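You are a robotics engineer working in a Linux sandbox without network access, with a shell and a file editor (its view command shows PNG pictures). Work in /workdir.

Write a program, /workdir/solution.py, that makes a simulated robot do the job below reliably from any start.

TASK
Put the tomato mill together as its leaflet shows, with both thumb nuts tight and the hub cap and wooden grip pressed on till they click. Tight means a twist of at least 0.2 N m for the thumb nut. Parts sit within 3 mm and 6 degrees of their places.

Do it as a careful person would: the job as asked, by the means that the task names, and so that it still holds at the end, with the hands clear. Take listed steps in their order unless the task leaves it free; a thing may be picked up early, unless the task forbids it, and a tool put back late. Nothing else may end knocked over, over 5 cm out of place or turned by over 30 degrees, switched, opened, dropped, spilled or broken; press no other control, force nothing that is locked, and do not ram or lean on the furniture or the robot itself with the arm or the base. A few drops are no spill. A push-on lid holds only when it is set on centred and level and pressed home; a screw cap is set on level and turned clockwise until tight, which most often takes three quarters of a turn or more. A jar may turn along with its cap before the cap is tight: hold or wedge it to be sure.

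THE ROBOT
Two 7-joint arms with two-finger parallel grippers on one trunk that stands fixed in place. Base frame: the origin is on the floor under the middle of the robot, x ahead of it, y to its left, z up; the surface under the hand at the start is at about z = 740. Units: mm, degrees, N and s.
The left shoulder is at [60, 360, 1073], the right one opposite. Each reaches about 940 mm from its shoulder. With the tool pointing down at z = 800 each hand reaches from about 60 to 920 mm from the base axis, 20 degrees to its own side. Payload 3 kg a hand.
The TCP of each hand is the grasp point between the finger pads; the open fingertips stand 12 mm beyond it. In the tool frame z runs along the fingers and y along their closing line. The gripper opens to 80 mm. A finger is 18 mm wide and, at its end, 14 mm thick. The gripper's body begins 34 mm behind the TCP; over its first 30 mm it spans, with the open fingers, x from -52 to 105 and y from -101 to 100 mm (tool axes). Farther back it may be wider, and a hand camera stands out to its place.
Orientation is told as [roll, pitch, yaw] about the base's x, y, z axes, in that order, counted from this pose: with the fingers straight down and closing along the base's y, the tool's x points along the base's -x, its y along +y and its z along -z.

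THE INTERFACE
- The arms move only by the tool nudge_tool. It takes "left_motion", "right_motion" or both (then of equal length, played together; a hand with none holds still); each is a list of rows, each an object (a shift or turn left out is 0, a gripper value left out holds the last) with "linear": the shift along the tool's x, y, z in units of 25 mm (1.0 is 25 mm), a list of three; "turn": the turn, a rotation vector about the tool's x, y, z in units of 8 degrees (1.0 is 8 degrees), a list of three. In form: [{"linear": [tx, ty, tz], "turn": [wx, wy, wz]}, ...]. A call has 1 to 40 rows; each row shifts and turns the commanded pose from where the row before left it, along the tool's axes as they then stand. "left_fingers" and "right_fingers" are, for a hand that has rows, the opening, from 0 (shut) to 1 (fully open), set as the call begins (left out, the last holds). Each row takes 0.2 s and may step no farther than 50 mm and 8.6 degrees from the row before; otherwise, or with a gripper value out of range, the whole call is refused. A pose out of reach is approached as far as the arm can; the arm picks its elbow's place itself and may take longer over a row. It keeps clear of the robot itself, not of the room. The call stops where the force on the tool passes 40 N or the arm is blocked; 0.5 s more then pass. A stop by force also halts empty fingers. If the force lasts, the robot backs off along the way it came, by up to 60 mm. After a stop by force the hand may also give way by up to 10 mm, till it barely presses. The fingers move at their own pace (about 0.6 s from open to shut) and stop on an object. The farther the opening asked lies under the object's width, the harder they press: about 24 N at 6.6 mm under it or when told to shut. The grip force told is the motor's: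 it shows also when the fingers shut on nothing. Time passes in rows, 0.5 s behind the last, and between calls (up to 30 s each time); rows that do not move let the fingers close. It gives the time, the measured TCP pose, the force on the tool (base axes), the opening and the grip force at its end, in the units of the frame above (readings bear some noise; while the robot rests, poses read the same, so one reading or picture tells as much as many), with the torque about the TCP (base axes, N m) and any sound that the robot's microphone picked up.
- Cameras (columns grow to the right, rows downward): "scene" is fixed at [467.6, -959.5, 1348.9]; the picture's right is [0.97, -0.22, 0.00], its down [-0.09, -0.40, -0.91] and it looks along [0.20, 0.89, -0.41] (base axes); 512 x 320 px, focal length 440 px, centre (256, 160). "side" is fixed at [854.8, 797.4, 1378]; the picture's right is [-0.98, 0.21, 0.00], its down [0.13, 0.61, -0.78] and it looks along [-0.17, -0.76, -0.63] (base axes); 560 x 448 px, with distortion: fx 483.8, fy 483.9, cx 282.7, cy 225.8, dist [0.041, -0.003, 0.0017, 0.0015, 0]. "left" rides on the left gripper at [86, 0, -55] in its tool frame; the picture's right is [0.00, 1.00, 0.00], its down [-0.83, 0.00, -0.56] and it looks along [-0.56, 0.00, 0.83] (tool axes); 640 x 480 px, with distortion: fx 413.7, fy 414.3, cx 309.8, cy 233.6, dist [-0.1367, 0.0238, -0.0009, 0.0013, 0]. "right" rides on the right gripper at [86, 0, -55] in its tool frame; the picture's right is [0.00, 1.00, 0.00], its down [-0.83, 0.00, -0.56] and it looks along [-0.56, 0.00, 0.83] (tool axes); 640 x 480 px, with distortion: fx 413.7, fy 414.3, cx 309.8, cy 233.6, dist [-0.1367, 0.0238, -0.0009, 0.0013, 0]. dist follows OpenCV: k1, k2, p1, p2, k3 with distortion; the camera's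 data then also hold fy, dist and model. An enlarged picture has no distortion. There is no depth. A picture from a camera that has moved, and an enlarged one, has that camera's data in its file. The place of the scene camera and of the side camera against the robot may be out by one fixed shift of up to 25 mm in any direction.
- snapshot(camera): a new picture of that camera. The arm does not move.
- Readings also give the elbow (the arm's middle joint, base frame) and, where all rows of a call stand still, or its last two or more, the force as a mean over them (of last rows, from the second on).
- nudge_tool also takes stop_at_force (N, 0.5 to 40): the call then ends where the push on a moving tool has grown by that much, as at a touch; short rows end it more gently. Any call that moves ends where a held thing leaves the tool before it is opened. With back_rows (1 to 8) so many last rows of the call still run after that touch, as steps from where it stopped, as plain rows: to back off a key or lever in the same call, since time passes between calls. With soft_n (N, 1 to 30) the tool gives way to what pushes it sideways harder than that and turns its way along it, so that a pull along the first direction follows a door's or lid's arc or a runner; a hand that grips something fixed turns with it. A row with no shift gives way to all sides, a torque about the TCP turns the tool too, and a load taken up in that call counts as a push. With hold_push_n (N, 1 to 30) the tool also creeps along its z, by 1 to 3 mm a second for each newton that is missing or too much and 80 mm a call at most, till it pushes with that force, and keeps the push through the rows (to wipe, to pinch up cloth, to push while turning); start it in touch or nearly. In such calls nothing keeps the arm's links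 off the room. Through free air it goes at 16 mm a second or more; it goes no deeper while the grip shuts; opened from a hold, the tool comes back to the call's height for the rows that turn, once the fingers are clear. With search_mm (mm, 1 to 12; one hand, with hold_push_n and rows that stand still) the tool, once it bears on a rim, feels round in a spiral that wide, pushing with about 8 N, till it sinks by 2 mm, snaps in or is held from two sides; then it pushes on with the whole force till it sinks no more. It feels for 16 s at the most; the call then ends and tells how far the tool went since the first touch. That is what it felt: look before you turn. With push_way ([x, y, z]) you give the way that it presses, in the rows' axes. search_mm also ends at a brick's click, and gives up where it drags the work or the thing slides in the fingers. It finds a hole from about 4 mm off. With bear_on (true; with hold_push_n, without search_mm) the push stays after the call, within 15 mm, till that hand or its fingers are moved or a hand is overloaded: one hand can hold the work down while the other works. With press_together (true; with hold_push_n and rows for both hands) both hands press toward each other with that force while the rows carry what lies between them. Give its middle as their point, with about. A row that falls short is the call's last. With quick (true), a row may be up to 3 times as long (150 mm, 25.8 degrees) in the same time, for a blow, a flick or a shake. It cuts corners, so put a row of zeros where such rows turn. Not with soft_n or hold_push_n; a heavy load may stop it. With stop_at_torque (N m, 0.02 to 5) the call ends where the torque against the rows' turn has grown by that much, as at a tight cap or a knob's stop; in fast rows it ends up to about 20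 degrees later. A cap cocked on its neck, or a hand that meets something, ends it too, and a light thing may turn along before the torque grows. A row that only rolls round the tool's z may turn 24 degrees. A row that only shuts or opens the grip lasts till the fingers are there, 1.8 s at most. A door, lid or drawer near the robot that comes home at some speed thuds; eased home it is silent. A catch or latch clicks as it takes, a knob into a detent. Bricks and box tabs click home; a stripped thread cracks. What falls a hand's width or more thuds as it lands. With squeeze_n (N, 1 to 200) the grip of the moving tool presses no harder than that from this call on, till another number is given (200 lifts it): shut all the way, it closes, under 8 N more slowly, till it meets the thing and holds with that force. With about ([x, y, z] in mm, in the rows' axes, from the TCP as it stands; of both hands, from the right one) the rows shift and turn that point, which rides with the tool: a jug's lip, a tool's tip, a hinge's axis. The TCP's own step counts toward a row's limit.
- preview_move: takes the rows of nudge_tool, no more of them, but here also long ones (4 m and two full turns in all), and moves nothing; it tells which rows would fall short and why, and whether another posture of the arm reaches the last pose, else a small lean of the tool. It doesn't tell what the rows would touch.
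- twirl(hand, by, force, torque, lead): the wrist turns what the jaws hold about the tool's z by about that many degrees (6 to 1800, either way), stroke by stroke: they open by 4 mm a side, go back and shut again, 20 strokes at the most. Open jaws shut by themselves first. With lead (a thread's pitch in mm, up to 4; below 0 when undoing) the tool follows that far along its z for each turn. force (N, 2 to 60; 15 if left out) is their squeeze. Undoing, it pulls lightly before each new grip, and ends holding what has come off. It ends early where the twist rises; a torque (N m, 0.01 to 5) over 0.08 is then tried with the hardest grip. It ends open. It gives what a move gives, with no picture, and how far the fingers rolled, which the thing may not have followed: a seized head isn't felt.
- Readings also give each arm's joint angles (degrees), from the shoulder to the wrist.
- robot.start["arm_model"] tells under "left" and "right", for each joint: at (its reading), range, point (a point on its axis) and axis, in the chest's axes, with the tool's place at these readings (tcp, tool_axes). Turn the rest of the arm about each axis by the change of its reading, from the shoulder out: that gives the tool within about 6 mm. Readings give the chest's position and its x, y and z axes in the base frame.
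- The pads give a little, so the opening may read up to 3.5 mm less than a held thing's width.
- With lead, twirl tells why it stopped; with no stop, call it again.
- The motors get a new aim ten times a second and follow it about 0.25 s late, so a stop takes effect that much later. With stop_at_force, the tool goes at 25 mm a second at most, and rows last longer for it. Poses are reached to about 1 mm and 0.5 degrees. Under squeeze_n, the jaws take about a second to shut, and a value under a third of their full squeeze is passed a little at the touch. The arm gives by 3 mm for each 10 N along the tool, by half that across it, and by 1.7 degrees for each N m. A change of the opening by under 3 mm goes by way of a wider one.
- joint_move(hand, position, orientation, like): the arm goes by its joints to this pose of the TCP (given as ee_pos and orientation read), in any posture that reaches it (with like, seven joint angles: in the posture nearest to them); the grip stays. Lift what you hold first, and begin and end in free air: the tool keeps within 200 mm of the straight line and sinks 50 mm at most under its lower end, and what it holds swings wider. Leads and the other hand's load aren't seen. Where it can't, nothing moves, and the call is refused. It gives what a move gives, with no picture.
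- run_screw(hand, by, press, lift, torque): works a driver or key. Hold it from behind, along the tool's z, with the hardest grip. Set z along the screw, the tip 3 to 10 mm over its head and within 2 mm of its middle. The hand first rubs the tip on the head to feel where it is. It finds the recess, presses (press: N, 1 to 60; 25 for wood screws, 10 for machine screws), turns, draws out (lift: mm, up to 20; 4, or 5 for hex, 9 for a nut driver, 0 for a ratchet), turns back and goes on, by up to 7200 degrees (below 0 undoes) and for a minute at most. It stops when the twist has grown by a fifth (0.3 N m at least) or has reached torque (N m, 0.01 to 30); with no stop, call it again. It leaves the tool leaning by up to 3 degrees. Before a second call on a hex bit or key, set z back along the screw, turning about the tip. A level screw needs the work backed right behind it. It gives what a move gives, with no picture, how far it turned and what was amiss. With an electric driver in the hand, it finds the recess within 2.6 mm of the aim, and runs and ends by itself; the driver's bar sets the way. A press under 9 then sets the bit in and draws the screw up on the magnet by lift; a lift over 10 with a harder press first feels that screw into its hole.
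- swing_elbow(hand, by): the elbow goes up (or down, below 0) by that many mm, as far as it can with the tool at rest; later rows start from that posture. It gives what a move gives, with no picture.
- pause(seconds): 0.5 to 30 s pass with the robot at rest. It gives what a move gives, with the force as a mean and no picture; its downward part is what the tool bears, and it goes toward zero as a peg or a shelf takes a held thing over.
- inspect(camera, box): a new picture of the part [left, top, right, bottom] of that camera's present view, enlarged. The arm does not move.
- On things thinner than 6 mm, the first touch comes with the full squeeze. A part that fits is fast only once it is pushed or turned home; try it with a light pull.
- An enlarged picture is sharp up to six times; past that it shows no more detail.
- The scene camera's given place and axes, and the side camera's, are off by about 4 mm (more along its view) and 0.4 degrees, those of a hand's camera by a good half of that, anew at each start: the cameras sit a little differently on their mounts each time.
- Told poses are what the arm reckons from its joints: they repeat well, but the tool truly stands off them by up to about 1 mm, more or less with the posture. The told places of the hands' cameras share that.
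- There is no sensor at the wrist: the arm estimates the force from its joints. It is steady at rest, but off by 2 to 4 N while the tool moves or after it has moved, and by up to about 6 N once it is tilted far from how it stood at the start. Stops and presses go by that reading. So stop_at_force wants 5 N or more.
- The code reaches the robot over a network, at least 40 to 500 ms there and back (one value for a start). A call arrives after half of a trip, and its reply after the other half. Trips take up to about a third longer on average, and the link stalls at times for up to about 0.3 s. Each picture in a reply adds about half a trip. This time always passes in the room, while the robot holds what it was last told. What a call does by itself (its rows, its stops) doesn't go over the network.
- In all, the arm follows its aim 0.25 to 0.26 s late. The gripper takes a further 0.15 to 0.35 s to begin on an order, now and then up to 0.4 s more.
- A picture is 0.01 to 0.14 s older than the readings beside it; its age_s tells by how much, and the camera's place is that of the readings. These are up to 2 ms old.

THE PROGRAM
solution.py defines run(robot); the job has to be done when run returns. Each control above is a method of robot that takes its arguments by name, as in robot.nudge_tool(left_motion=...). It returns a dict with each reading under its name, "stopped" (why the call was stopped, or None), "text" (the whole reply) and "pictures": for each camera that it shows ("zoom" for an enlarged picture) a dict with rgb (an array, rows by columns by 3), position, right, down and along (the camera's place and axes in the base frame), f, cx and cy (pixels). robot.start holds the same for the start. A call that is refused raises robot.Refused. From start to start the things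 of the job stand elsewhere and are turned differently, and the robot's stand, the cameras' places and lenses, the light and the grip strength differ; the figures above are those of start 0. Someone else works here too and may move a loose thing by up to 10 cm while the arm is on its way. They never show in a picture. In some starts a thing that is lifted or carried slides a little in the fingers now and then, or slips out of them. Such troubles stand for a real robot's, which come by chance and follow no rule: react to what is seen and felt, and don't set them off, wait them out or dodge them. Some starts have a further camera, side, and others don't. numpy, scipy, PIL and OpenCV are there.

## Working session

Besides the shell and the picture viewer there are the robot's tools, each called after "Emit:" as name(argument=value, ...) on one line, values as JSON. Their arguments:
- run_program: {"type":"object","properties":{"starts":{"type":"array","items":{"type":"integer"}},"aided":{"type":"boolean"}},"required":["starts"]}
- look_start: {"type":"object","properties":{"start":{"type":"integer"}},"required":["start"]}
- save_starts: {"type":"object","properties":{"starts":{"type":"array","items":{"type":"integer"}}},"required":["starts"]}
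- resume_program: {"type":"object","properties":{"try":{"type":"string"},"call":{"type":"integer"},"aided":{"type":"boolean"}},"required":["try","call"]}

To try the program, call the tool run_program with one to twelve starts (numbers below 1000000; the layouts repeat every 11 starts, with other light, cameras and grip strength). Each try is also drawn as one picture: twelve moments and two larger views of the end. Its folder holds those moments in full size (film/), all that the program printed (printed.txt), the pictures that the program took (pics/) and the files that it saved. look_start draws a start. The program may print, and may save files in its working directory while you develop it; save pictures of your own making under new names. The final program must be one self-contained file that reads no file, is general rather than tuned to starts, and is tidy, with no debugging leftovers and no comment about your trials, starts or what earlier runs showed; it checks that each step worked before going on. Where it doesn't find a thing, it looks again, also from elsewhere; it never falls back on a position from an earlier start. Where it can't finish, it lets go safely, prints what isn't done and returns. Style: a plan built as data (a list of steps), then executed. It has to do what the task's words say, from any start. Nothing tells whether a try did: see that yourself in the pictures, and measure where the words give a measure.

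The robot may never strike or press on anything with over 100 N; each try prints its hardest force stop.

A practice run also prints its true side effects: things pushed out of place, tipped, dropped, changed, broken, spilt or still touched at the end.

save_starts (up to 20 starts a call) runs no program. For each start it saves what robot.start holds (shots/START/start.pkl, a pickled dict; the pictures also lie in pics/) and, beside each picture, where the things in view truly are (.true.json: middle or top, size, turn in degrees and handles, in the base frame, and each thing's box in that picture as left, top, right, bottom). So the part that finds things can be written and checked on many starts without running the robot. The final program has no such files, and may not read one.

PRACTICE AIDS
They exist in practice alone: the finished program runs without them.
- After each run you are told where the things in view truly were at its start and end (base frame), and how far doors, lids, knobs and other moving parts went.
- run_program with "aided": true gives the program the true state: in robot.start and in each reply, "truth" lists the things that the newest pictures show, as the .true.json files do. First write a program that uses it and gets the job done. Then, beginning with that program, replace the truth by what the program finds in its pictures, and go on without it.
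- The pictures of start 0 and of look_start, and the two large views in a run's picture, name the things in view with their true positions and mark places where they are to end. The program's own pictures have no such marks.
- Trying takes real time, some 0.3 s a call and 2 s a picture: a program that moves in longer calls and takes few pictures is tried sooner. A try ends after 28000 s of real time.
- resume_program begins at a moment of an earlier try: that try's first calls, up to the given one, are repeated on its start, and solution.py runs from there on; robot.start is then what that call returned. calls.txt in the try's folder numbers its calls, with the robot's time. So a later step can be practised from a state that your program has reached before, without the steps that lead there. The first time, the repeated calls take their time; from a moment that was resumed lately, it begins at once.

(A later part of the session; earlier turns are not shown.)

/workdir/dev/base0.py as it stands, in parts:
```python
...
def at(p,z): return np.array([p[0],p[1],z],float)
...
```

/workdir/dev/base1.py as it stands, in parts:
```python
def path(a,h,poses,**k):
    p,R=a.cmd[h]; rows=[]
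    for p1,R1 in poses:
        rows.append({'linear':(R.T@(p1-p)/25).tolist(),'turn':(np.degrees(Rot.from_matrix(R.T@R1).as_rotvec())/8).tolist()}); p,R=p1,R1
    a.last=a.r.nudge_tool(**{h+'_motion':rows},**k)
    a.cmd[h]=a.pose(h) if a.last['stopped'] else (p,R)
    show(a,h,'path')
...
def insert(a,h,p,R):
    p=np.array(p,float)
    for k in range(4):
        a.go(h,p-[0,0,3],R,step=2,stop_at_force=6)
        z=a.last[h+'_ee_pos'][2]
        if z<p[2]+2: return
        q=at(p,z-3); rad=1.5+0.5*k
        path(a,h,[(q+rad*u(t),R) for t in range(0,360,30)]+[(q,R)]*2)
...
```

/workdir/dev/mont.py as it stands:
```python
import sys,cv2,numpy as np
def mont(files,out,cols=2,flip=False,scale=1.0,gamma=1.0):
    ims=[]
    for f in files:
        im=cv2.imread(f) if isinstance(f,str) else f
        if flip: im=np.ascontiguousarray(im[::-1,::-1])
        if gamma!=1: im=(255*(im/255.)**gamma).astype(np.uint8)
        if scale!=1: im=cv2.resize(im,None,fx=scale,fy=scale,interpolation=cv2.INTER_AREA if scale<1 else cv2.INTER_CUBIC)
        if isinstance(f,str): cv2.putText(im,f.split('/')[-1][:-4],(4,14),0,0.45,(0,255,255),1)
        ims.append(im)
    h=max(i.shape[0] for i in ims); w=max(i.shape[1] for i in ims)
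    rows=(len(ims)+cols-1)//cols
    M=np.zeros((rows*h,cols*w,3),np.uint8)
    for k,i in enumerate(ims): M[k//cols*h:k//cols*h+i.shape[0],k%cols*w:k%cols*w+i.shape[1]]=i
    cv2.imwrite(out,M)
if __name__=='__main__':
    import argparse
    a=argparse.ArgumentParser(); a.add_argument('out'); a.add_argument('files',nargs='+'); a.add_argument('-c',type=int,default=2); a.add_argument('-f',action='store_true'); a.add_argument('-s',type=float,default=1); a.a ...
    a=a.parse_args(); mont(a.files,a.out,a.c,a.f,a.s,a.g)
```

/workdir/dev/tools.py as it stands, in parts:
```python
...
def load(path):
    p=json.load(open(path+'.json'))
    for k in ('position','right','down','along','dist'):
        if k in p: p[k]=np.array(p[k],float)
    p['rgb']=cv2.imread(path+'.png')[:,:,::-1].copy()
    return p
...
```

View /workdir/v/a.png

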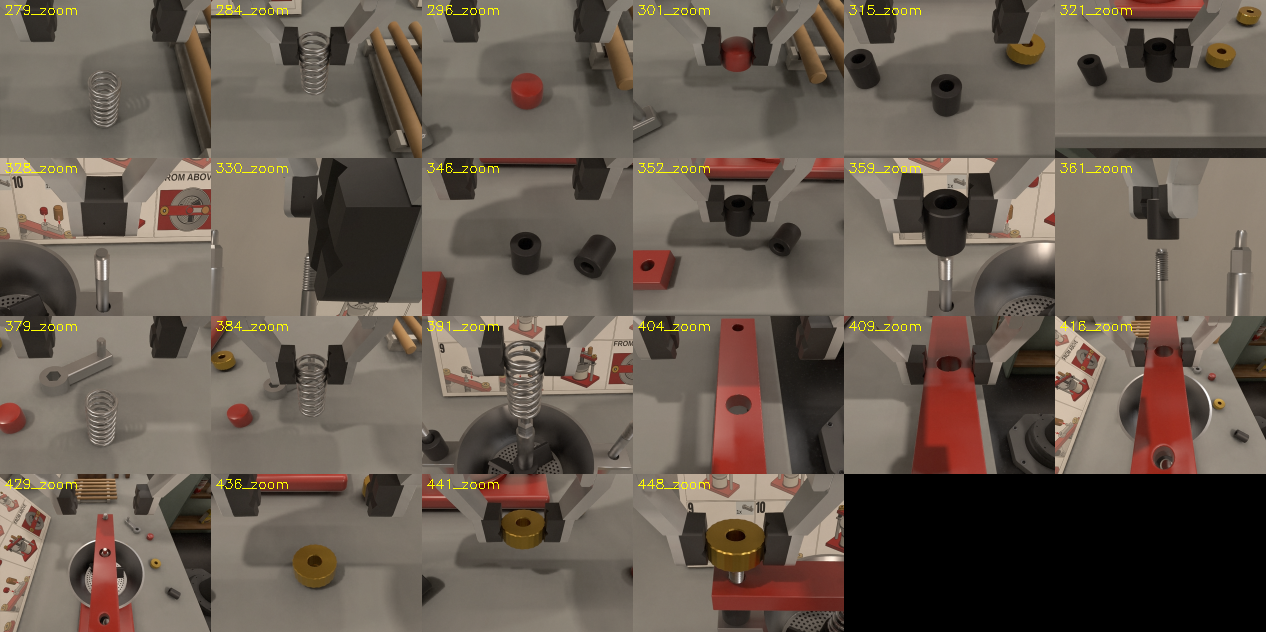

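View /workdir/v/b.png

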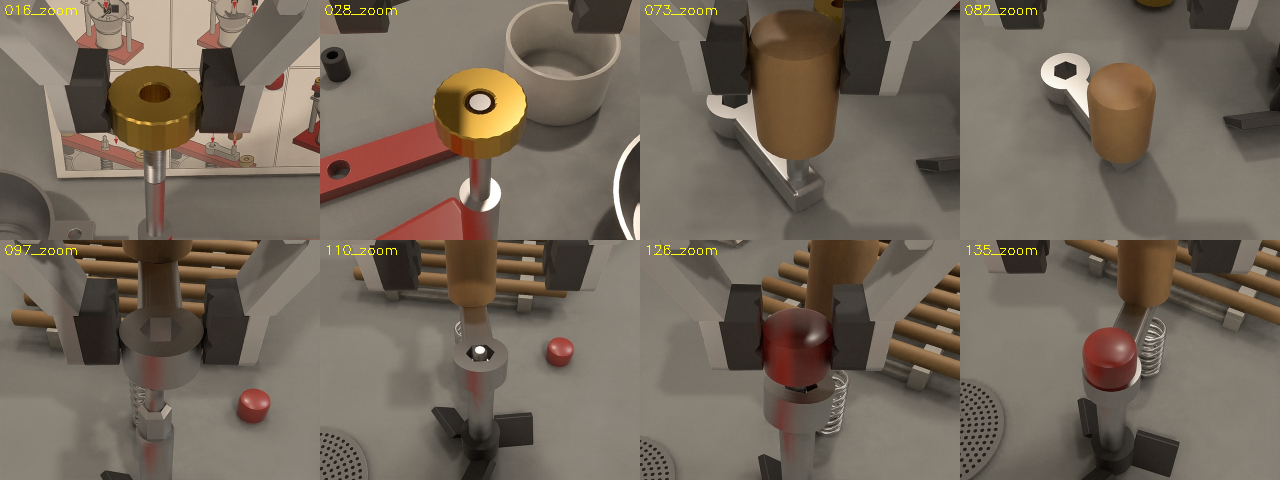

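```bash
mkdir -p /workdir/src; cd /workdir/src; cat > a_shapes.py <<'EOF'
"""Put the tomato mill together.

The left hand builds the mill with its fingers pointing down. The right hand fetches what lies
beyond the left one's reach and watches each fit from the side. Parts are found by matching solid
models of them to the hand cameras' pictures. Units are mm, degrees and N; poses are 4 x 4 matrices.
"""
import itertools
from collections import namedtuple

import cv2
import numpy as np
from scipy import ndimage
from scipy.spatial import cKDTree
from scipy.spatial.transform import Rotation

# ---------------------------------------------------------------- poses

X, Y, Z = np.eye(3)


def pose(at=(0, 0, 0), turn=(0, 0, 0)):
    """A pose from a place and a rotation vector in degrees."""
    T = np.eye(4)
    T[:3, :3] = cv2.Rodrigues(np.radians(np.asarray(turn, float)))[0]
    T[:3, 3] = at
    return T


def inverse(T):
    out = np.eye(4)
    out[:3, :3] = T[:3, :3].T
    out[:3, 3] = -T[:3, 3] @ T[:3, :3]
    return out


def apply(T, points):
    return np.asarray(points, float) @ T[:3, :3].T + T[:3, 3]


def nudged(T, shift=(0, 0, 0), turn=(0, 0, 0)):
    """T shifted along the base axes and turned about its own origin."""
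    out = pose(turn=turn) @ T
    out[:3, 3] = T[:3, 3] + shift
    return out


def turn_of(R):
    return np.degrees(Rotation.from_matrix(R[:3, :3]).as_rotvec())


def heading(v):
    return float(np.degrees(np.arctan2(v[1], v[0])))


def towards(angle):
    return np.array([np.cos(np.radians(angle)), np.sin(np.radians(angle)), 0.0])


def wrap(angle, period=360):
    return (angle + period / 2) % period - period / 2


def tilt_of(T):
    return float(np.degrees(np.arccos(np.clip(T[2, 2], -1, 1))))


def unit(v):
    return v / (np.linalg.norm(v, axis=-1, keepdims=True) + 1e-12)


def flat(v):
    return float(np.hypot(v[0], v[1]))


def dots(a, b):
    return np.einsum("...i,...i->...", a, b)


# ---------------------------------------------------------------- solid models


class Solid:
    """A regular section with the given radius at each height, drawn out along x and y by stretch."""

    def __init__(self, profile, sides=64, at=None, stretch=(0, 0), hollow=False, tone="steel"):
        self.r, self.z = np.array(profile, float).T
        self.sides, self.stretch, self.hollow, self.tone = sides, np.array(stretch, float), hollow, tone
        self.at = np.eye(4) if at is None else at
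        self.back = inverse(self.at)

    def depth(self, points):
        p = apply(self.back, points)
        x, y = (np.maximum(np.abs(p[..., k]) - self.stretch[k], 0) for k in (0, 1))
        if self.sides == 4:
            out = np.maximum(x, y)
        elif self.sides == 6:
            out = np.maximum(x, 0.5 * x + 0.866 * y)
        else:
            out = np.hypot(x, y)
        z = p[..., 2]
        return np.minimum(np.interp(z, self.z, self.r) - out, np.minimum(z - self.z[0], self.z[-1] - z))

    def mesh(self):
        """Rings of corners from the bottom's middle to the top's, and the normals of the faces between."""
        step = 2 * np.pi / self.sides
        angles = (np.arange(self.sides) + 0.5) * step
        ring = np.stack([np.cos(angles), np.sin(angles)], 1) / (np.cos(step / 2) if self.sides <= 6 else 1)
        r, z = np.r_[0, self.r, 0], np.r_[self.z[0], self.z, self.z[-1]]
        xy = r[:, None, None] * ring + np.sign(ring) * self.stretch * (r > 0)[:, None, None]
        corners = np.dstack([xy, np.repeat(z[:, None], self.sides, 1)])
        slope = unit(np.stack([np.diff(z), -np.diff(r)], 1))
        normals = np.dstack([np.outer(slope[:, 0], np.cos(angles + step / 2)),
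                             np.outer(slope[:, 0], np.sin(angles + step / 2)),
                             np.repeat(slope[:, 1:], self.sides, 1)])
        return apply(self.at, corners), normals @ self.at[:3, :3].T * (-1 if self.hollow else 1)

    def edges(self, step):
        """Points on the mesh's edges, with their directions and the normals on either side."""
        corners, normals = self.mesh()
        rows = []
        for k in range(1, len(corners) - 1):
            ring = np.vstack([corners[k], corners[k][:1]])
            run = np.r_[0, np.cumsum(np.linalg.norm(np.diff(ring, axis=0), axis=1))]
            s = np.arange(step / 2, run[-1], step)
            i = np.searchsorted(run, s) - 1
            way = unit(ring[i + 1] - ring[i])
            rows.append(np.stack([ring[i] + way * (s - run[i])[:, None], way, normals[k - 1, i], normals[k, i]], 1))
            rise = corners[k + 1] - corners[k]
            count = int(round(np.linalg.norm(rise[0]) / step)) if k < len(corners) - 2 else 0
            for share in (np.arange(count) + 0.5) / max(count, 1):
                rows.append(np.stack([corners[k] + share * rise, unit(rise), np.roll(normals[k], 1, 0), normals[k]], 1))
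        return np.concatenate(rows)

    def skin(self, step):
        """Points strewn over the faces, with their normals."""
        corners, normals = self.mesh()
        a, b, c, d = corners[:-1], np.roll(corners, -1, 1)[:-1], corners[1:], np.roll(corners, -1, 1)[1:]
        area = np.linalg.norm(np.cross(d - a, c - b), axis=-1).ravel() / 2
        chance = np.random.default_rng(0)
        count = int(area.sum() / step ** 2) + 4
        i = np.searchsorted(np.cumsum(area), (np.arange(count) + 0.5) / count * area.sum())
        a, b, c, d = (v.reshape(-1, 3)[i] for v in (a, b, c, d))
        s, t = chance.random((2, count, 1))
        return np.stack([(a + s * (b - a)) * (1 - t) + (c + s * (d - c)) * t, normals.reshape(-1, 3)[i]], 1)


def box(low, high, at=None, tone="steel"):
    low, high = np.array(low, float), np.array(high, float)
    half = (high - low) / 2
    r = min(half[:2])
    place = (np.eye(4) if at is None else at) @ pose((low + high) / 2)
    return Solid([(r, -half[2]), (r, half[2])], 4, place, half[:2] - r, tone=tone)


def bore(r, z0, z1, x=0.0, sides=64, tone="steel"):
    return Solid([(r, z0), (r, z1)], sides, pose((x, 0, 0)), hollow=True, tone=tone)


class Shape:
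    """A body made of solids, less the hollow ones."""

    def __init__(self, solids, step=1.5):
        self.solids, self.step = solids, step
        rows = np.concatenate([s.edges(step) for s in solids])
        p, _, a, b = rows.transpose(1, 0, 2)
        crease = dots(a, b) < 0.8
        inside = sum(self.depth(p + 0.3 * (i * a + j * b)) > 0 for i in (1, -1) for j in (1, -1))
        smooth = (self.depth(p + 0.3 * a) < 0) & (self.depth(p - 0.3 * a) > 0)
        keep = np.where(crease, inside % 2 == 1, smooth)
        self.lines, self.crease = rows[keep], crease[keep]
        skins = [s.skin(2 * step) for s in solids]
        tones = np.concatenate([[s.tone] * len(k) for s, k in zip(solids, skins)])
        p, n = np.concatenate(skins).transpose(1, 0, 2)
        keep = (self.depth(p + 0.3 * n) < 0) & (self.depth(p - 0.3 * n) > 0)
        self.skin, self.normals, self.tones = p[keep], n[keep], tones[keep]
        points = np.vstack([self.skin, self.lines[self.crease, 0]])
        self.low, self.high = points.min(0), points.max(0)
        self.middle = (self.low + self.high) / 2
        self.radius = float(np.linalg.norm(points - self.middle, axis=1).max())
        order = np.argsort(-np.linalg.norm(points - self.middle, axis=1))
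        self.cloud = points[order][np.unique(np.round(points[order] / 5), axis=0, return_index=True)[1]]

    def depth(self, points):
        """About how far each point lies inside (below 0: outside)."""
        depth = np.max([s.depth(points) for s in self.solids if not s.hollow], 0)
        for s in self.solids:
            if s.hollow:
                depth = np.minimum(depth, -s.depth(points))
        return depth

    def outline(self, eye):
        """The edges that face the eye, as points and directions."""
        p, way, a, b = self.lines.transpose(1, 0, 2)
        front_a, front_b = dots(eye - p, a) > 0, dots(eye - p, b) > 0
        keep = (front_a != front_b) | (self.crease & front_a)
        return p[keep], way[keep]

    def hides(self, points, eye):
        """Which of the points this body hides from the eye."""
        way = unit(eye - points) + 1e-9
        a, b = (self.low - points) / way, (self.high - points) / way
        near = np.maximum(np.minimum(a, b).max(1), 1.2)
        far = np.minimum(np.maximum(a, b).min(1), np.linalg.norm(eye - points, axis=1))
        hidden = np.zeros(len(points), bool)
        counts = np.maximum(np.ceil((far - near) / 1.8), 0).astype(int)
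        ray = np.repeat(np.arange(len(points)), counts)
        along = near[ray] + 1.8 * (np.arange(len(ray)) - np.repeat(np.cumsum(counts) - counts, counts))
        if len(ray):
            hidden[ray[self.depth(points[ray] + along[:, None] * way[ray]) > 0.25]] = True
        return hidden


class Coil(Shape):
    """A spring: it fills a tube, but its outline is that of its wire."""

    def __init__(self, radius, wire, height, turns):
        super().__init__([Solid([(radius + wire, 0), (radius + wire, height)]), bore(radius - wire, 0, height)])
        share = np.linspace(0, 1, int(turns * 28))
        angle = 2 * np.pi * turns * share
        self.wire = wire
        self.path = np.stack([radius * np.cos(angle), radius * np.sin(angle), wire + (height - 2 * wire) * share], 1)
        self.way = unit(np.gradient(self.path, axis=0))

    def outline(self, eye):
        front = (dots(unit(self.path[:, :2]), unit(eye - self.path)[:, :2]) > -0.1) | (self.path[:, 2] > self.high[2] - 7)
        front |= self.path[:, 2] < 7 * (eye[2] < 0)
        p, way = self.path[front], self.way[front]
        side = self.wire * unit(np.cross(way, eye - p))
        return np.vstack([p + side, p - side]), np.vstack([way, way])

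    def hides(self, points, eye):
        return np.zeros(len(points), bool)
EOF
cat > b_models.py <<'EOF'


POST = 78.0        # the posts' distance from the mill's axis
CRANK = 48.0       # the crank pin's distance from the axis


def post(x):
    return Solid([(8, 18), (8, 123), (4, 123), (4, 173), (3.2, 173.5), (2.9, 176)], at=pose((x, 0, 0)))


def paddle(angle):
    return box((11, -10, -1.5), (37, 10, 1.5), pose(turn=(0, 0, angle)) @ pose((0, 0, 9), (45, 0, 0)), "black")


SHAPES = {
    "stand": Shape([Solid([(8, 4), (8, 16), (6, 18)], stretch=(87, 49.5), tone="red"),
                    Solid([(47.3, 18), (47.3, 22)], tone="red"), bore(43, 18, 22, tone="red"),
                    post(POST), post(-POST)], 3),
    "post": Shape([post(0)], 1),
    "cup": Shape([Solid([(41, 0), (41, 52)], tone="white"), bore(38, 3, 52, tone="white")], 3),
    "bowl": Shape([Solid([(44, 0), (44, 7), (63, 50)]), box((-91, -12, 45), (91, 12, 50)),
                   Solid([(34, 0), (34, 3), (41, 3), (41, 7), (60, 50)], hollow=True),
                   bore(5, 45, 50, POST), bore(5, 45, 50, -POST)], 2.5),
    "sieve": Shape([Solid([(40, 0), (40, 3), (6, 3), (6, 16), (4.5, 21)])], 2),
    "spindle": Shape([Solid([(12, 0), (12, 24)], tone="black"), Solid([(7, 24), (7, 80.5), (6, 81.5)]),
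                      Solid([(5, 81.5), (5, 92), (4, 94)], 6), Solid([(3, 94), (3, 100), (2, 102)]),
                      paddle(30), paddle(150), paddle(270), bore(6.5, 0, 19, tone="black")], 1.2),
    "sleeve": Shape([Solid([(9.7, 0), (9.7, 22)], tone="black"), bore(4.8, 0, 22, tone="black")], 1),
    "spring": Coil(9.1, 1.1, 41, 8),
    "bridge": Shape([box((-91, -14, 0), (91, 14, 12), tone="red"), bore(7.8, 0, 12, tone="red"),
                     bore(4.9, 0, 12, POST, tone="red"), bore(4.9, 0, 12, -POST, tone="red")], 2),
    "nut": Shape([Solid([(8, 0), (8, 3), (13.5, 3), (13.5, 14)], tone="brass"), bore(4.5, 0, 14, tone="brass")], 1),
    "crank": Shape([Solid([(12.3, 0), (12.3, 12)]), box((8, -6.5, 0), (56, 6.5, 12)), bore(5.4, 0, 12, sides=6),
                    Solid([(4, 12), (4, 26), (3, 28)], at=pose((CRANK, 0, 0)))], 1),
    "cap": Shape([Solid([(10.5, 0), (10.5, 11), (9.3, 12.6), (6, 13.6), (2, 14)], tone="red"), bore(3.3, 0, 9, tone="red")], 1),
    "grip": Shape([Solid([(12.5, 0), (12.5, 34), (11, 36)], tone="wood"), bore(4.3, 0, 18, tone="wood")], 1),
}

# Edges of the finger on the tool's +y side, measured from its pad's face.
FINGER_EDGES = np.array([
    [(8.4, 13.4, 11.35), (8.3, 1.5, 11.45)], [(8.68, 14.44, 9.0), (9.02, 14.23, -3.8)],
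    [(8.35, 9.36, 10.5), (8.7, 9.35, 2.0)], [(8.6, 7.98, -4.76), (-7.4, 8.0, -4.77)],
    [(-8.4, 0.7, -4.2), (-8.06, 7.4, -4.57)], [(-8.8, 8.5, -5.6), (-10.3, 16.3, -19.5)],
    [(9.0, 16.1, -5.4), (10.0, 22.0, -15.0)]])
FINGER = Shape([box((-9.5, 0, -5), (9.5, 15, 12.6)),
                box((-11, 0, -26), (11, 8.5, 1), pose((0, 7.3, -4.5), (30, 0, 0))),
                box((-11.5, 15.5, -40), (11.5, 28, -20))], 3)
# What the hand takes up besides its fingers: body, plug, camera with its bracket, wrist and cable.
PALM = Shape([box((-24, -101, -60), (24, 101, -34)), box((-32, -102, -112), (32, 102, -42)),
              box((-53, -30, -85), (-24, 30, -39)), box((70, -16, -85), (108, 16, -44)),
              box((24, -16, -105), (90, 16, -62)), Solid([(52, -330), (52, -105)]),
              box((-25, 0, -165), (25, 92, -112), pose(turn=(0, 0, -45)))], 6)
EOF
cat > c_vision.py <<'EOF'


# ---------------------------------------------------------------- pictures

TABLE = 740.0
CAMERA = pose((86, 0, -55)) @ pose(turn=(0, -34.2, 0)) @ pose(turn=(0, 0, 90))   # in the tool frame
# Colours as log(red / green) and log(blue / green) against the table's grey, and how far they may stray.
TONES = {"red": (1.15, -0.1, 0.45), "brass": (0.25, -1.2, 0.5), "wood": (0.33, -0.5, 0.2),
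         "steel": (0, 0, 0.16), "white": (0.03, -0.05, 0.12), "black": (0, 0, 0.35)}


def finger_bodies(tool, opening):
    return [(FINGER, tool @ pose(turn=(0, 0, angle)) @ pose((0, opening / 2, 0))) for angle in (0, 180)]


class View:
    """A picture of a hand's camera, with the hand's pose and opening when it was taken."""

    def __init__(self, picture, hand, tool, opening, mount=CAMERA, grey=None):
        self.image = np.asarray(picture["rgb"], np.float32)
        self.focal = np.array([picture["f"], picture.get("fy") or picture["f"]], float)
        self.centre = np.array([picture["cx"], picture["cy"]], float) - 0.5
        self.lens = np.zeros(5) if picture.get("dist") is None else np.array(picture["dist"], float)
        self.size = np.array(self.image.shape[1::-1])
        self.hand, self.tool, self.opening, self.grey = hand, tool, opening, grey
        self.smooth = cv2.GaussianBlur(self.image, (0, 0), max(0.7, self.focal[0] / 1500))
        self.mount_at(mount)

    def mount_at(self, mount):
        self.camera = self.tool @ mount
        self.eye, self.back = self.camera[:3, 3], inverse(self.camera)
        self.fingers = finger_bodies(self.tool, self.opening)
        self.free = np.ones(self.image.shape[:2], np.uint8)
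        for shape, T in self.fingers:
            for solid in shape.solids:
                spots = self.project(apply(T, solid.edges(4)[:, 0]), keep=True)
                cv2.fillConvexPoly(self.free, cv2.convexHull(np.round(spots).astype(np.int32)), 0)

    def project(self, points, keep=False):
        """Pixels of points; those behind the camera or far off its view are sent out of the picture."""
        p = apply(self.back, points)
        depth = np.maximum(p[..., 2], 1)
        x, y = p[..., 0] / depth, p[..., 1] / depth
        k1, k2, p1, p2, _ = self.lens
        r2 = np.minimum(x * x + y * y, 1.7)
        gain = 1 + k1 * r2 + k2 * r2 * r2
        spots = np.stack([x * gain + 2 * p1 * x * y + p2 * (r2 + 2 * x * x),
                          y * gain + p1 * (r2 + 2 * y * y) + 2 * p2 * x * y], -1) * self.focal + self.centre
        return spots if keep else np.where((p[..., 2] > 20)[..., None], spots, -1000)

    def within(self, spots, border=3):
        return ((spots >= border) & (spots < self.size - 1 - border)).all(-1)

    def sample(self, spots, image=None):
        shape = spots.shape[:-1]
        grid = spots.reshape(len(spots), -1, 2).astype(np.float32)
        out = cv2.remap(self.smooth if image is None else image, grid, None, cv2.INTER_LINEAR,
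                        borderMode=cv2.BORDER_REPLICATE)
        return out.reshape(shape + out.shape[2:])

    def sees(self, points, bodies):
        """Which of the points lie in the picture and aren't hidden by the fingers or the bodies."""
        seen = self.within(self.project(points))
        for shape, T in self.fingers + bodies:
            back = inverse(T)
            if seen.any():
                seen[seen] = ~shape.hides(apply(back, points[seen]), apply(back, self.eye))
        return seen

    def tone(self, colours, tone):
        """How well colours of this picture go with the named tone, from 0 to 1."""
        red, blue, spread = TONES[tone]
        c = np.log((colours + 6) / (self.grey + 6))
        off_red, off_blue = c[..., 0] - c[..., 1] - red, c[..., 2] - c[..., 1] - blue
        match = np.exp(-(off_red ** 2 + off_blue ** 2) / (2 * spread ** 2))
        if tone == "black":
            match = match * np.clip((-0.25 - c[..., 1]) / 0.35, 0, 1)
        if tone == "white":
            match = match * np.clip((c[..., 1] + 0.35) / 0.35, 0, 1)
        return match


# ---------------------------------------------------------------- fitting a model to pictures

Fit = namedtuple("Fit", "pose edges colour seen spread")
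REACH = 14      # samples on either side of an edge


def profiles(view, points, ways, span):
    """Edge strength across each model edge, within span mm, and how a shift of the point moves across it."""
    spots = view.project(points)
    slopes = np.stack([view.project(points + 0.1 * axis) - spots for axis in (X, Y, Z)], -1) / 0.1
    along = np.einsum("nij,nj->ni", slopes, ways)
    weight = np.linalg.norm(along, axis=1)
    along = unit(along)
    across = along[:, ::-1] * (1, -1)
    gradient = np.einsum("ni,nij->nj", across, slopes)
    scale = np.linalg.norm(gradient, axis=1)
    blur = max(1.0, view.focal[0] / 900)
    pitch = np.maximum(span * scale / (REACH - 2), 0.6 * blur)
    offsets = np.arange(-REACH - 1, REACH + 2)[None, :, None] * pitch[:, None, None] * across[:, None]
    reach = np.maximum(0.4 * scale, 0.9)[:, None, None] * along[:, None]
    colours = sum(view.sample(spots[:, None] + offsets + k * reach) for k in (-1, 0, 1)) / 3
    level = np.sqrt(colours.mean(-1)[:, 1:-1] + 20)
    change = np.linalg.norm(colours[:, 2:] - colours[:, :-2], axis=-1) / level
    floor = max(0.3, 2.0 * np.percentile(change, 30))
    return change, floor, gradient / scale[:, None], pitch / scale, np.minimum(weight / scale, 1), 1 / scale


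def peaks(change, floor, pitch):
    """The four strongest edges of each profile: their offsets in mm and their strengths."""
    before, here, after = change[:, :-2], change[:, 1:-1], change[:, 2:]
    top = np.where((here > before) & (here >= after), here, 0)
    best = np.argsort(-top, 1)[:, :4]
    before, here, after, top = (np.take_along_axis(v, best, 1) for v in (before, here, after, top))
    offset = best + 1 - REACH + np.clip(0.5 * (before - after) / np.minimum(before - 2 * here + after, -1e-6), -0.5, 0.5)
    strength = top ** 2 / (top ** 2 + floor ** 2) * (0.35 + 0.65 * top / (top[:, :1] + 1e-6))
    return offset * pitch[:, None], strength


def fit_edges(edges, T, views, spread, spans, axes=None):
    """Move the pose T till the model's edges lie on the pictures' edges.

    edges(view, T) gives the visible edges in the model's frame. spread is how far T may be out: three
    shifts and three turns along the axes given (the base's, if none). Returns the pose, the share of
    the edges that were found, their number, and how far the pose may still be out.
    """
    basis = np.kron(np.eye(2), np.eye(3) if axes is None else axes[:3, :3]) * np.maximum(spread, 1e-3)
    start, state, found, count, normal = T, np.zeros(6), 0.0, 0, np.eye(6)
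    for turn, span in enumerate(spans):
        rows = []
        if turn < 2:
            models = [edges(view, T) for view in views]
        for view, (points, ways) in zip(views, models):
            if len(points):
                arms = points @ T[:3, :3].T
                change, floor, gradient, pitch, weight, pixel = profiles(view, arms + T[:3, 3], ways @ T[:3, :3].T, span)
                slope = np.hstack([gradient, np.radians(np.cross(arms, gradient))]) @ basis
                rows.append((slope, *peaks(change, floor, pitch), weight, pixel))
        if not rows:
            break
        slope, offset, strength, weight, pixel = (np.concatenate(v) for v in zip(*rows))
        count, step = len(slope), np.zeros(6)
        grain = np.maximum(0.7 * pixel, 0.15)
        if turn == 0:
            step = best_step(slope, offset, strength * weight[:, None], span)
        for width in np.geomspace(max(span / 5, 0.3), max(span / 12, 0.2), 6):
            width = np.maximum(width, grain)
            miss = offset - (slope @ step)[:, None]
            share = strength * np.exp(-0.5 * (miss / width[:, None]) ** 2)
            total = share.sum(1)
            trust = weight * total / (total + 0.25) / width ** 2 * min(1.0, 150 / count)
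            normal = slope.T @ (slope * trust[:, None]) + np.eye(6)
            pull = slope.T @ (trust * (share * miss).sum(1) / (total + 1e-9)) - (state + step)
            step = step + np.linalg.solve(normal, pull)
        miss = (offset - (slope @ step)[:, None]) / np.maximum(grain * 1.3, 0.35)[:, None]
        found = float(np.average((strength * np.exp(-0.5 * miss ** 2)).max(1), weights=weight + 1e-6))
        state = state + step
        move = basis @ state
        T = nudged(start, move[:3], move[3:])
    return T, found, count, np.sqrt(np.diag(basis @ np.linalg.inv(normal) @ basis.T))


def best_step(slope, offset, strength, span):
    """The step that meets the most edges, out of a grid over the three ways that move them most."""
    every = max(1, len(slope) // 250)
    slope, offset, strength = slope[::every], offset[::every], strength[::every]
    sizes, ways = np.linalg.eigh(slope.T @ slope / len(slope))
    width = span / 7
    ladders = []
    for size, way in zip(np.sqrt(np.maximum(sizes[-3:], 1e-9)), ways.T[-3:]):
        limit = min(2.5, span / (1.4 * size))
        rungs = int(min(limit * size * 1.4 / width, 7))
        ladders.append(np.outer(np.linspace(-limit, limit, 2 * rungs + 1) * (rungs > 0), way))
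    steps = (ladders[0][:, None, None] + ladders[1][None, :, None] + ladders[2][None, None]).reshape(-1, 6)
    grid = np.linspace(-2 * span, 2 * span, 85)
    table = (strength[:, :, None] * np.exp(-0.5 * ((offset[:, :, None] - grid) / width) ** 2)).max(1)
    cells = np.clip(np.round((steps @ slope.T - grid[0]) / (grid[1] - grid[0])), 0, 84).astype(int)
    return steps[np.argmax(table[np.arange(len(slope)), cells].mean(1) - 0.004 * (steps ** 2).sum(1))]


def fit(shape, T, views, spread, others=(), spans=(4, 1.5, 1), axes=None):
    """Fit a shape to the views; others are the bodies that may hide it."""
    others = [(s, U) for s, U in others if np.linalg.norm(apply(U, s.middle) - apply(T, shape.middle))
              < s.radius + shape.radius + 120]

    def edges(view, T):
        points, ways = shape.outline(apply(inverse(T), view.eye))
        inside = np.flatnonzero(view.within(view.project(apply(T, points))))
        inside = inside[::len(inside) // 500 + 1]
        seen = inside[view.sees(apply(T, points[inside]), [(shape, T)] + others)]
        return points[seen], ways[seen]

    T, found, count, spread = fit_edges(edges, T, views, spread, spans, axes)
    matches = [np.zeros(0)]
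    every = len(shape.skin) // 250 + 1
    points, normals, tones = apply(T, shape.skin[::every]), shape.normals[::every] @ T[:3, :3].T, shape.tones[::every]
    for view in views:
        seen = dots(unit(view.eye - points), normals) > 0.25
        seen[seen] = view.sees(points[seen] + 0.3 * normals[seen], [(shape, T)] + others)
        for tone in set(tones[seen]):
            matches.append(view.tone(view.sample(view.project(points[seen & (tones == tone)])), tone))
    matches = np.concatenate(matches)
    return Fit(T, found, float(matches.mean()) if len(matches) else 0.0, count, spread)


def find_mount(views):
    """Where the camera truly sits on the hand, from the fingers' edges in its pictures."""
    share = np.linspace(0, 1, 14)[:, None, None]
    points = (FINGER_EDGES[:, 0] * (1 - share) + FINGER_EDGES[:, 1] * share).reshape(-1, 3)
    ways = np.tile(unit(FINGER_EDGES[:, 1] - FINGER_EDGES[:, 0]), (len(share), 1))
    back = inverse(CAMERA)

    def edges(view, T):
        near = points + (0, view.opening / 2, 0)
        p, w = np.vstack([near, near * (1, -1, 1)]), np.vstack([ways, ways * (1, -1, 1)])
        p, w = apply(back, p), w @ back[:3, :3].T
        seen = view.within(view.project(apply(T, p)))
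        return p[seen], w[seen]

    for view in views:
        view.eye, view.back = np.zeros(3), np.eye(4)
    T, found, _, _ = fit_edges(edges, np.eye(4), views, (2.5, 2.5, 2.5, 0.1, 0.1, 0.3), (7, 2, 1, 0.7))
    return CAMERA @ inverse(T), found
EOF
cd /workdir; cat > dev/vt.py <<'EOF'
import sys,json,glob,os,time,pickle
src=''.join(open(f).read() for f in sorted(glob.glob('/workdir/src/[a-d]_*.py')))
exec(compile(src,'src','exec'))
sys.path.insert(0,'/workdir/dev')
from mont import mont
R0=np.diag([-1.,1.,-1.])
def loadview(path,hand,opening,mount=CAMERA,grey=None):
    j=json.load(open(path+'.json')); j['rgb']=cv2.imread(path+'.png')[:,:,::-1]
    C=np.eye(4); U,_,V=np.linalg.svd(np.array([j['right'],j['down'],j['along']]).T); C[:3,:3]=U@V; C[:3,3]=j['position']
    told=CAMERA.copy(); told[:3,3]={'left':(85.8,0,-54.2),'right':(85.7,0,-53.3)}[hand]
    v=View(j,hand,C@inverse(told),opening,mount,grey)
    if grey is None: v.grey=np.array([118,114,104.])
    return v
def draw(view,bodies,crop=None,out=400,gamma=0.8,others=()):
    im=(255*(view.image/255)**gamma).astype(np.uint8)[:,:,::-1].copy(); allp=[]
    for shape,T in bodies:
        p,w=shape.outline(apply(inverse(T),view.eye)); p=apply(T,p); p=p[view.sees(p,list(bodies)+list(others))]; allp.append(view.project(p))
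    allp=np.vstack(allp)
    if len(allp)==0: return np.zeros((out,out,3),np.uint8)
    lo,hi=allp.min(0),allp.max(0); c=(lo+hi)/2; h=max(hi-lo)/2*1.15+4
    s=out/(2*h); M=np.array([[-s,0,out/2+s*c[0]],[0,-s,out/2+s*c[1]]])
    im=cv2.warpAffine(im,M,(out,out),flags=cv2.INTER_CUBIC)
    for q in allp@M[:,:2].T+M[:,2]: cv2.circle(im,(int(q[0]*16),int(q[1]*16)),12,(0,255,0),-1,cv2.LINE_AA,4)
    return im
EOF
cat > dev/v1.py <<'EOF'
exec(open('/workdir/dev/vt.py').read())
for s in (0,1,2,3,4,5,6,7,8,9,10,13):
    o=[]
    for h,ks in (('left',('002','005')),('right',('003','006'))):
        for kk in ([ks[0]],[ks[1]]):
            t=time.time(); m,f=find_mount([loadview(f'runs/008_start{s}/pics/{k}_{h}',h,79.9) for k in kk]); 
            o.append('%s %s %.2f'%(np.round(m[:3,3]-CAMERA[:3,3],1),np.round(turn_of(inverse(CAMERA)@m)[2],2),f))
    print(s,' | '.join(o))
P='runs/008_start0/pics/'
for ks,w in ((('012_zoom','013_zoom'),79.9),(('017_zoom','018_zoom'),40),(('011_right',),79.9),(('016_right',),40)):
    m,f=find_mount([loadview(P+k,'right',w) for k in ks]); print(ks,np.round(m[:3,3]-CAMERA[:3,3],2),np.round(turn_of(inverse(CAMERA)@m),2),f)
EOF
time python3 dev/v1.py
```

```text
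0 [-1.7 -0.1  0.3] -0.05 0.88 | [-1.6 -0.1  0.3] -0.01 0.88 | [0.  0.2 0.2] -0.01 0.85 | [-0.   0.2  0.2] -0.06 0.87
1 [ 1.2 -0.5  0.5] -0.12 0.89 | [ 1.2 -0.4  0.5] -0.07 0.89 | [-0.6  3.7  4.5] 0.16 0.59 | [-4.   0.6  6.7] -0.23 0.86
2 [ 0.9 -1.1  2.5] -0.09 0.91 | [ 0.9 -1.1  2.5] -0.08 0.90 | [-3.   0.2  5.7] 0.04 0.88 | [-3.   0.1  5.7] -0.01 0.88
3 [-3.1  3.2  2.8] -0.08 0.88 | [-3.1  3.3  2.8] -0.03 0.86 | [-2.5  2.8  2.3] 0.12 0.58 | [-5.7  0.1  4.8] -0.11 0.87Traceback (most recent call last):
  File "/workdir/dev/v1.py", line 6, in <module>
    t=time.time(); m,f=find_mount([loadview(f'runs/008_start{s}/pics/{k}_{h}',h,79.9) for k in kk]);
                                   ~~~~~~~~^^^^^^^^^^^^^^^^^^^^^^^^^^^^^^^^^^^^^^^^^^
  File "<string>", line 8, in loadview
FileNotFoundError: [Errno 2] No such file or directory: 'runs/008_start4/pics/005_left.json'

real	0m1.464s
user	0m2.004s
sys	0m0.177s
```

```bash
cd /workdir; cat >> dev/vt.py <<'EOF'
def survey(s,h): return [f[:-4] for f in sorted(glob.glob(f'/workdir/runs/008_start{s}/pics/*_{h}.png'))[1:3]]
def drawfingers(v,m):
    im=(255*(v.image/255)**.6).astype(np.uint8)[:,:,::-1].copy(); im=cv2.resize(im,None,fx=2,fy=2,interpolation=cv2.INTER_CUBIC); v.mount_at(m)
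    for a,b in FINGER_EDGES:
        for s in (1,-1):
            p=(np.linspace(a,b,10)+(0,v.opening/2,0))*(1,s,1)
            for q in (v.project(apply(v.tool,p))+0.5)*2-0.5: cv2.circle(im,(int(q[0]*16),int(q[1]*16)),16,(0,255,0),-1,cv2.LINE_AA,4)
    return np.hstack([im[640:,60:380],im[640:,860:1180]])
EOF
cat > dev/v1.py <<'EOF'
exec(open('/workdir/dev/vt.py').read())
ims=[]
for s in (1,2,3):
    for p in survey(s,'right'):
        v=loadview(p,'right',79.9); m,f=find_mount([v]); ims.append(drawfingers(v,m)); print(s,np.round(m[:3,3]-CAMERA[:3,3],1),f)
mont(ims,'v/a.png',2)
EOF
python3 dev/v1.py; head -3 runs/008_start1/printed.txt
```

```text
1 [-0.6  3.7  4.5] 0.5875020935268693
1 [-4.   0.6  6.7] 0.8611392556643418
2 [-3.   0.2  5.7] 0.8816366596902275
2 [-3.   0.1  5.7] 0.8808392662440743
3 [-2.5  2.8  2.3] 0.5757299894012629
3 [-5.7  0.1  4.8] 0.8748127998808611
[639.8, 299.9, 1039.4] [0.1, 8.1, 0.1] [639.7, -20.0, 1039.2] [-0.2, 8.0, -0.2] None
[639.6, 129.8, 1040.4] [0.1, 8.0, 0.1] [640.6, -188.5, 1040.1] [0.0, 8.0, -0.1] None
```

View /workdir/v/a.png

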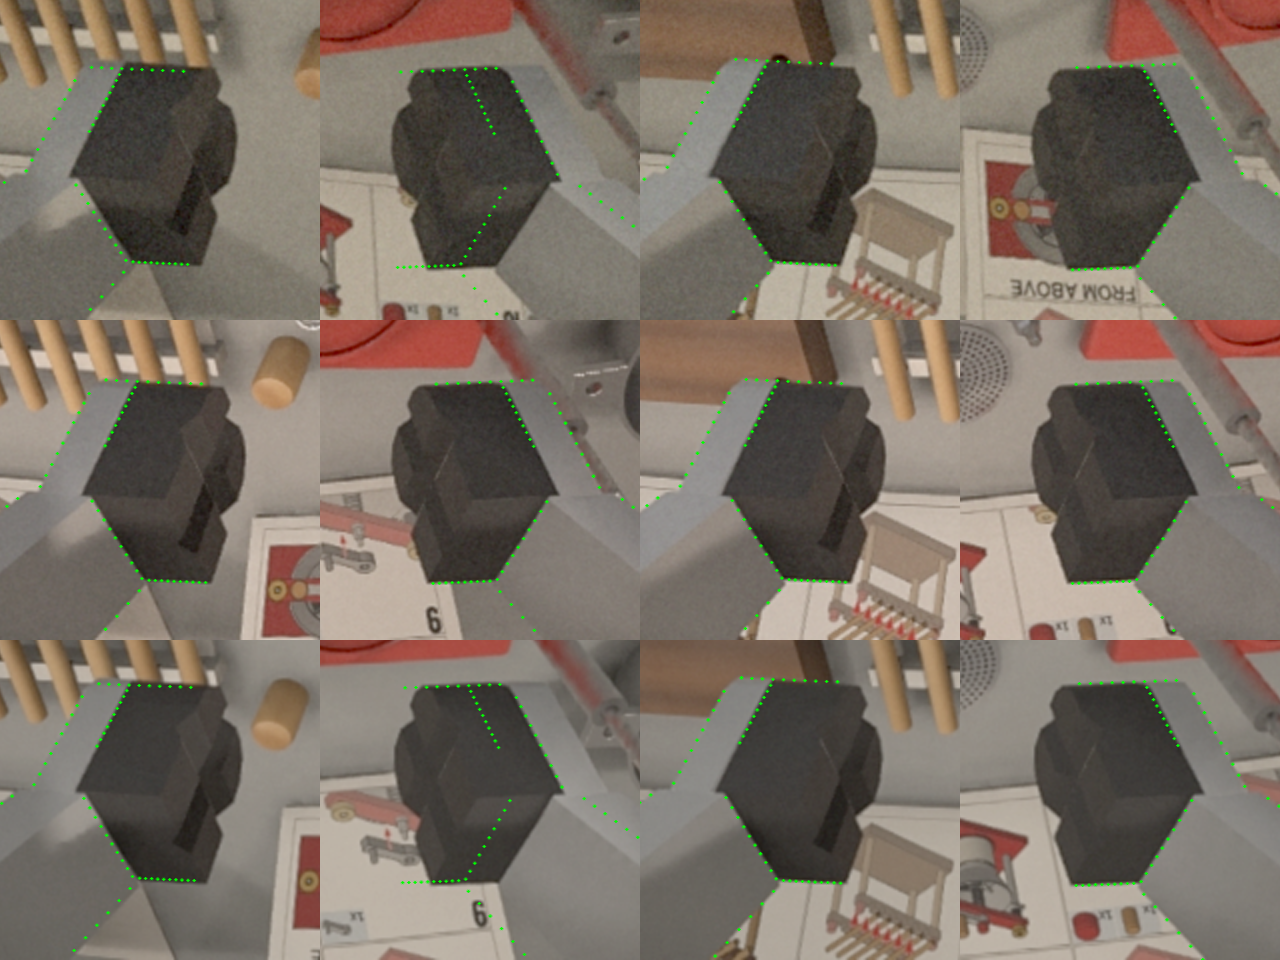

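```bash
cd /workdir; python3 - <<'EOF'
s=open('src/c_vision.py').read()
s=s.replace("""    T, found, _, _ = fit_edges(edges, np.eye(4), views, (2.5, 2.5, 2.5, 0.1, 0.1, 0.3), (7, 2, 1, 0.7))
""","""    tries = [fit_edges(edges, pose((0, 0, depth)), views, (3, 3, 4, 0.05, 0.05, 0.3), (7, 2, 1, 0.7))
             for depth in (-10, -5, 0, 5, 10)]
    T, found, _, _ = max(tries, key=lambda t: t[1])
""")
open('src/c_vision.py','w').write(s)
EOF
cat >> dev/vt.py <<'EOF'
KIND={'mill stand':'stand','catch cup':'cup','mill bowl':'bowl','sieve disc':'sieve','paddle spindle':'spindle','steel spring':'spring','bridge bar':'bridge','spacer sleeve':'sleeve','crank arm':'crank','thumb nut':'nut','hub cap':'cap','wooden grip':'grip'}
def truepose(t):
    k=KIND[t['name']]; T=pose((t['centre'][0],t['centre'][1],t['foot_top_z'][0]),(0,0,t['yaw']))
    if k=='crank': T=T@pose((-22,0,0))
    if k=='spindle': T=T@pose((3.5,3.5,0))
    return k,T
def truths(s):
    out={}
    for f in glob.glob(f'/workdir/shots/{s}/pics/*.true.json'):
        for t in json.load(open(f))['things']:
            if t['name'] in KIND: out[(t['name'],tuple(t['centre']))]=truepose(t)
    return sorted(out.values(),key=lambda x:(x[0],x[1][1,3]))
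def surveyviews(s):
    views=[]
    for h in ('left','right'):
        vs=[loadview(p,h,79.9) for p in survey(s,h)]; m,f=find_mount(vs)
        for v in vs: v.mount_at(m); v.mount=m; v.mscore=f
        views+=vs
    return views
EOF
cat > dev/v1.py <<'EOF'
exec(open('/workdir/dev/vt.py').read())
for s in (0,1,2,3,4,5,6,7,8,9,10,13):
    views=surveyviews(s); TT=truths(s); o=[]
    for h,vs in (('left',views[:2]),('right',views[2:])):
        m=vs[0].mount; e=[]
        for k,T in TT:
            if k in (('stand','bridge','cup') if h=='left' else ('stand','sieve','grip')):
                r=fit(SHAPES[k],T,vs,(4,4,4,.3,.3,2),spans=(6,2,1)); e.append('%s'%np.round(r.pose[:3,3]-T[:3,3],1))
        o.append('%s %.2f %s'%(np.round((inverse(CAMERA)@m)[:3,3],1),vs[0].mscore,' '.join(e)))
    print(s,' | '.join(o))
EOF
time python3 dev/v1.py
```

```text
0 [-0.1  1.3  1.1] 0.88 [-0.1 -0.4 -2.9] [ 0.7  0.9 -2.7] [ 0.3 -0.1 -3. ] | [ 0.2 -0.   0.1] 0.86 [ 0.4 -0.5 -2.3] [-0.5 -0.3 -0.7] [ 0.7  0.1 -1.7]
1 [-0.5 -1.2 -0.3] 0.89 [ 1.1  0.1 -2.2] [ 0.2  1.1 -0.1] [ 0.5  1.1 -1.6] | [ 0.6 -0.4  7.8] 0.85 [-0.5 -0.  -3.7] [-1.6 -0.2 -2.2] [-1.5 -0.  -2.6]
2 [-1.2 -2.   1.5] 0.90 [ 1.4  0.6 -1.8] [-1. -0.  0.] [ 0.7  1.8 -2. ] | [ 0.2 -0.6  6.3] 0.88 [ 1.1  0.5 -1. ] [-0.3  0.8 -1.1] [-0.1  0.2 -0.6]
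3 [3.3 1.1 4. ] 0.86 [ 2.4 -0.8 -3.9] [ 2.5  0.7 -2.6] [ 2.3 -0.4 -3.4] | [0.2 2.1 7.1] 0.86 [ 1.2 -2.3 -3.1] [-0.1 -2.6 -3.3] [ 0.8 -1.7 -2.3]
4 [ 1.5 -0.2  1.7] 0.89 [ 0.7 -0.6 -1.9] [-0.2 -0.3 -0.8] [-0.1 -0.1 -1.6] | [-2.3 -0.7  1.3] 0.87 [ 0.1  1.3 -2.5] [-1.1  1.2 -0.8] [-2.2 -0.3 -0.4]
5 [ 0.2 -1.8 -0. ] 0.88 [ 0.6  0.9 -2.2] [ 0.4  1.3 -1.2] [ 0.4  1.5 -1.7] | [ 0.8 -1.2  1.8] 0.85 [ 1.3  0.2 -3.2] [-0.5  0.3 -2.5] [ 0.5  0.7 -1.9]
6 [ 0.3 -1.3 -2.5] 0.90 [ 1.1  1.1 -2.7] [-0.1  0.5 -0.9] [ 0.7  0.9 -2.3] | [ 1.2  2.3 -0.1] 0.87 [ 0.4 -0.2 -2.9] [-0.5  0.1 -0.7] [-1.5  0.  -1. ]
7 [ 0.4  1.  -3.7] 0.90 [ 0.8  1.6 -2.4] [ 0.3  0.9 -1.2] [ 0.3  1.5 -2.5] | [ 1.  -2.7  1. ] 0.86 [ 1.4  0.5 -3.4] [ 2.7 -0.7 -4.6] [ 0.2  0.5 -1.8]
8 [-1.1 -2.1  3.8] 0.93 [ 1.9 -0.7 -1. ] [ 0.9 -0.4  0.3] [ 1.4 -0.7 -0.5] | [-1.4  0.5  4.4] 0.88 [ 3.1 -0.2 -3. ] [-1.5 -1.1  0. ] [-0.6 -1.  -0.5]
9 [ 0.6  0.2 -1.6] 0.86 [-1.3  0.5 -3.5] [-2.   0.7 -1.4] [-1.5  0.7 -3.6] | [ 1.4  0.8 -3.9] 0.84 [ 0.6 -0.  -3.7] [-0.6  0.4 -3.4] [-0.5  0.2 -1.8]
10 [0.3 0.5 1.3] 0.88 [-1.  -0.3 -2.9] [-0.4  0.5 -2. ] [-1.1  0.2 -2.9] | [ 2.4 -2.1  0.1] 0.86 [-1.1  0.8 -4.8] [-0.7  0.5 -6.8] [-2.9  1.5 -2.8]
13 [ 0.2 -0.1 -0.9] 0.86 [-0.2 -0.5 -2.8] [-0.6 -0.6 -2.1] [-0.7 -0.6 -2.8] | [1.2 0.3 1.2] 0.83 [ 0.5  0.1 -3.6] [-1.   0.5 -3.5] [-0.6  0.1 -2.2]
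real	0m6.980s
user	0m13.293s
sys	0m0.164s
```

```bash
cd /workdir; cat >> dev/vt.py <<'EOF'
def mounts0():
    v=surveyviews(0); return {'left':v[0].mount,'right':v[2].mount}
def spindlefix(T): return T
EOF
cat > dev/v2.py <<'EOF'
exec(open('/workdir/dev/vt.py').read())
M=mounts0(); TT=truths(0)
def tp(k,i=0): return [T for kk,T in TT if kk==k][i]
A='runs/012_start0/pics/'; B='runs/014_start0/pics/'; C='runs/016_start0/pics/'
jobs=[('spring',tp('spring'),B+'279_zoom','right',45),('cap',tp('cap'),B+'296_zoom','right',45),('sleeve',tp('sleeve'),B+'315_zoom','left',45),('nut',tp('nut',1),B+'436_zoom','left',50),
('spindle',tp('spindle'),A+'145_zoom','right',40),('grip',tp('grip'),A+'166_zoom','right',50),('sieve',tp('sieve'),A+'184_zoom','right',36),('crank',tp('crank'),B+'379_zoom','left',45),('sieve',pose((639,-149,740)),A+'206_zoom','left',36)]
ims=[]
for k,T,p,h,w in jobs:
    v=loadview(p,h,w,M[h]); t=time.time()
    rs=[fit(SHAPES[k],nudged(T,turn=(0,0,a)),[v],(2,2,.01,.01,.01,3 if k in('spindle','crank') else 20 if k=='spring' else .01),spans=(3,1.5,1)) for a in (range(0,360,45) if k=='spring' else [0])]
    r=max(rs,key=lambda r:r.edges)
    print(k,np.round(r.pose[:3,3]-T[:3,3],1),round(heading(r.pose[:,0])-heading(T[:,0]),1),'%.2f %.2f %d'%(r.edges,r.colour,r.seen),'%.2fs'%(time.time()-t)); ims.append(draw(v,[(SHAPES[k],r.pose)],out=420))
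mont(ims,'v/a.png',3)
EOF
python3 dev/v2.py
```

```text
spring [0.4 0.5 0. ] 87.9 0.57 0.95 272 0.10s
cap [ 0.2  0.1 -0. ] -0.0 0.66 0.81 120 0.01s
sleeve [-0.1  1.  -0. ] -0.0 0.49 0.97 155 0.01s
nut [-1.9  0.9 -0. ] 0.0 0.63 0.79 168 0.01s
spindle [-1.3 -0.  -0. ] -1.0 0.46 0.85 293 0.03s
grip [ 0.9  0.  -0. ] 0.0 0.44 0.78 249 0.01s
sieve [-0.   0.4 -0. ] 0.0 0.74 0.92 143 0.01s
crank [-1.4  1.7 -0. ] 0.5 0.57 0.91 378 0.02s
sieve [-0.5  2.4 -0. ] -0.0 0.61 0.92 187 0.01s
```

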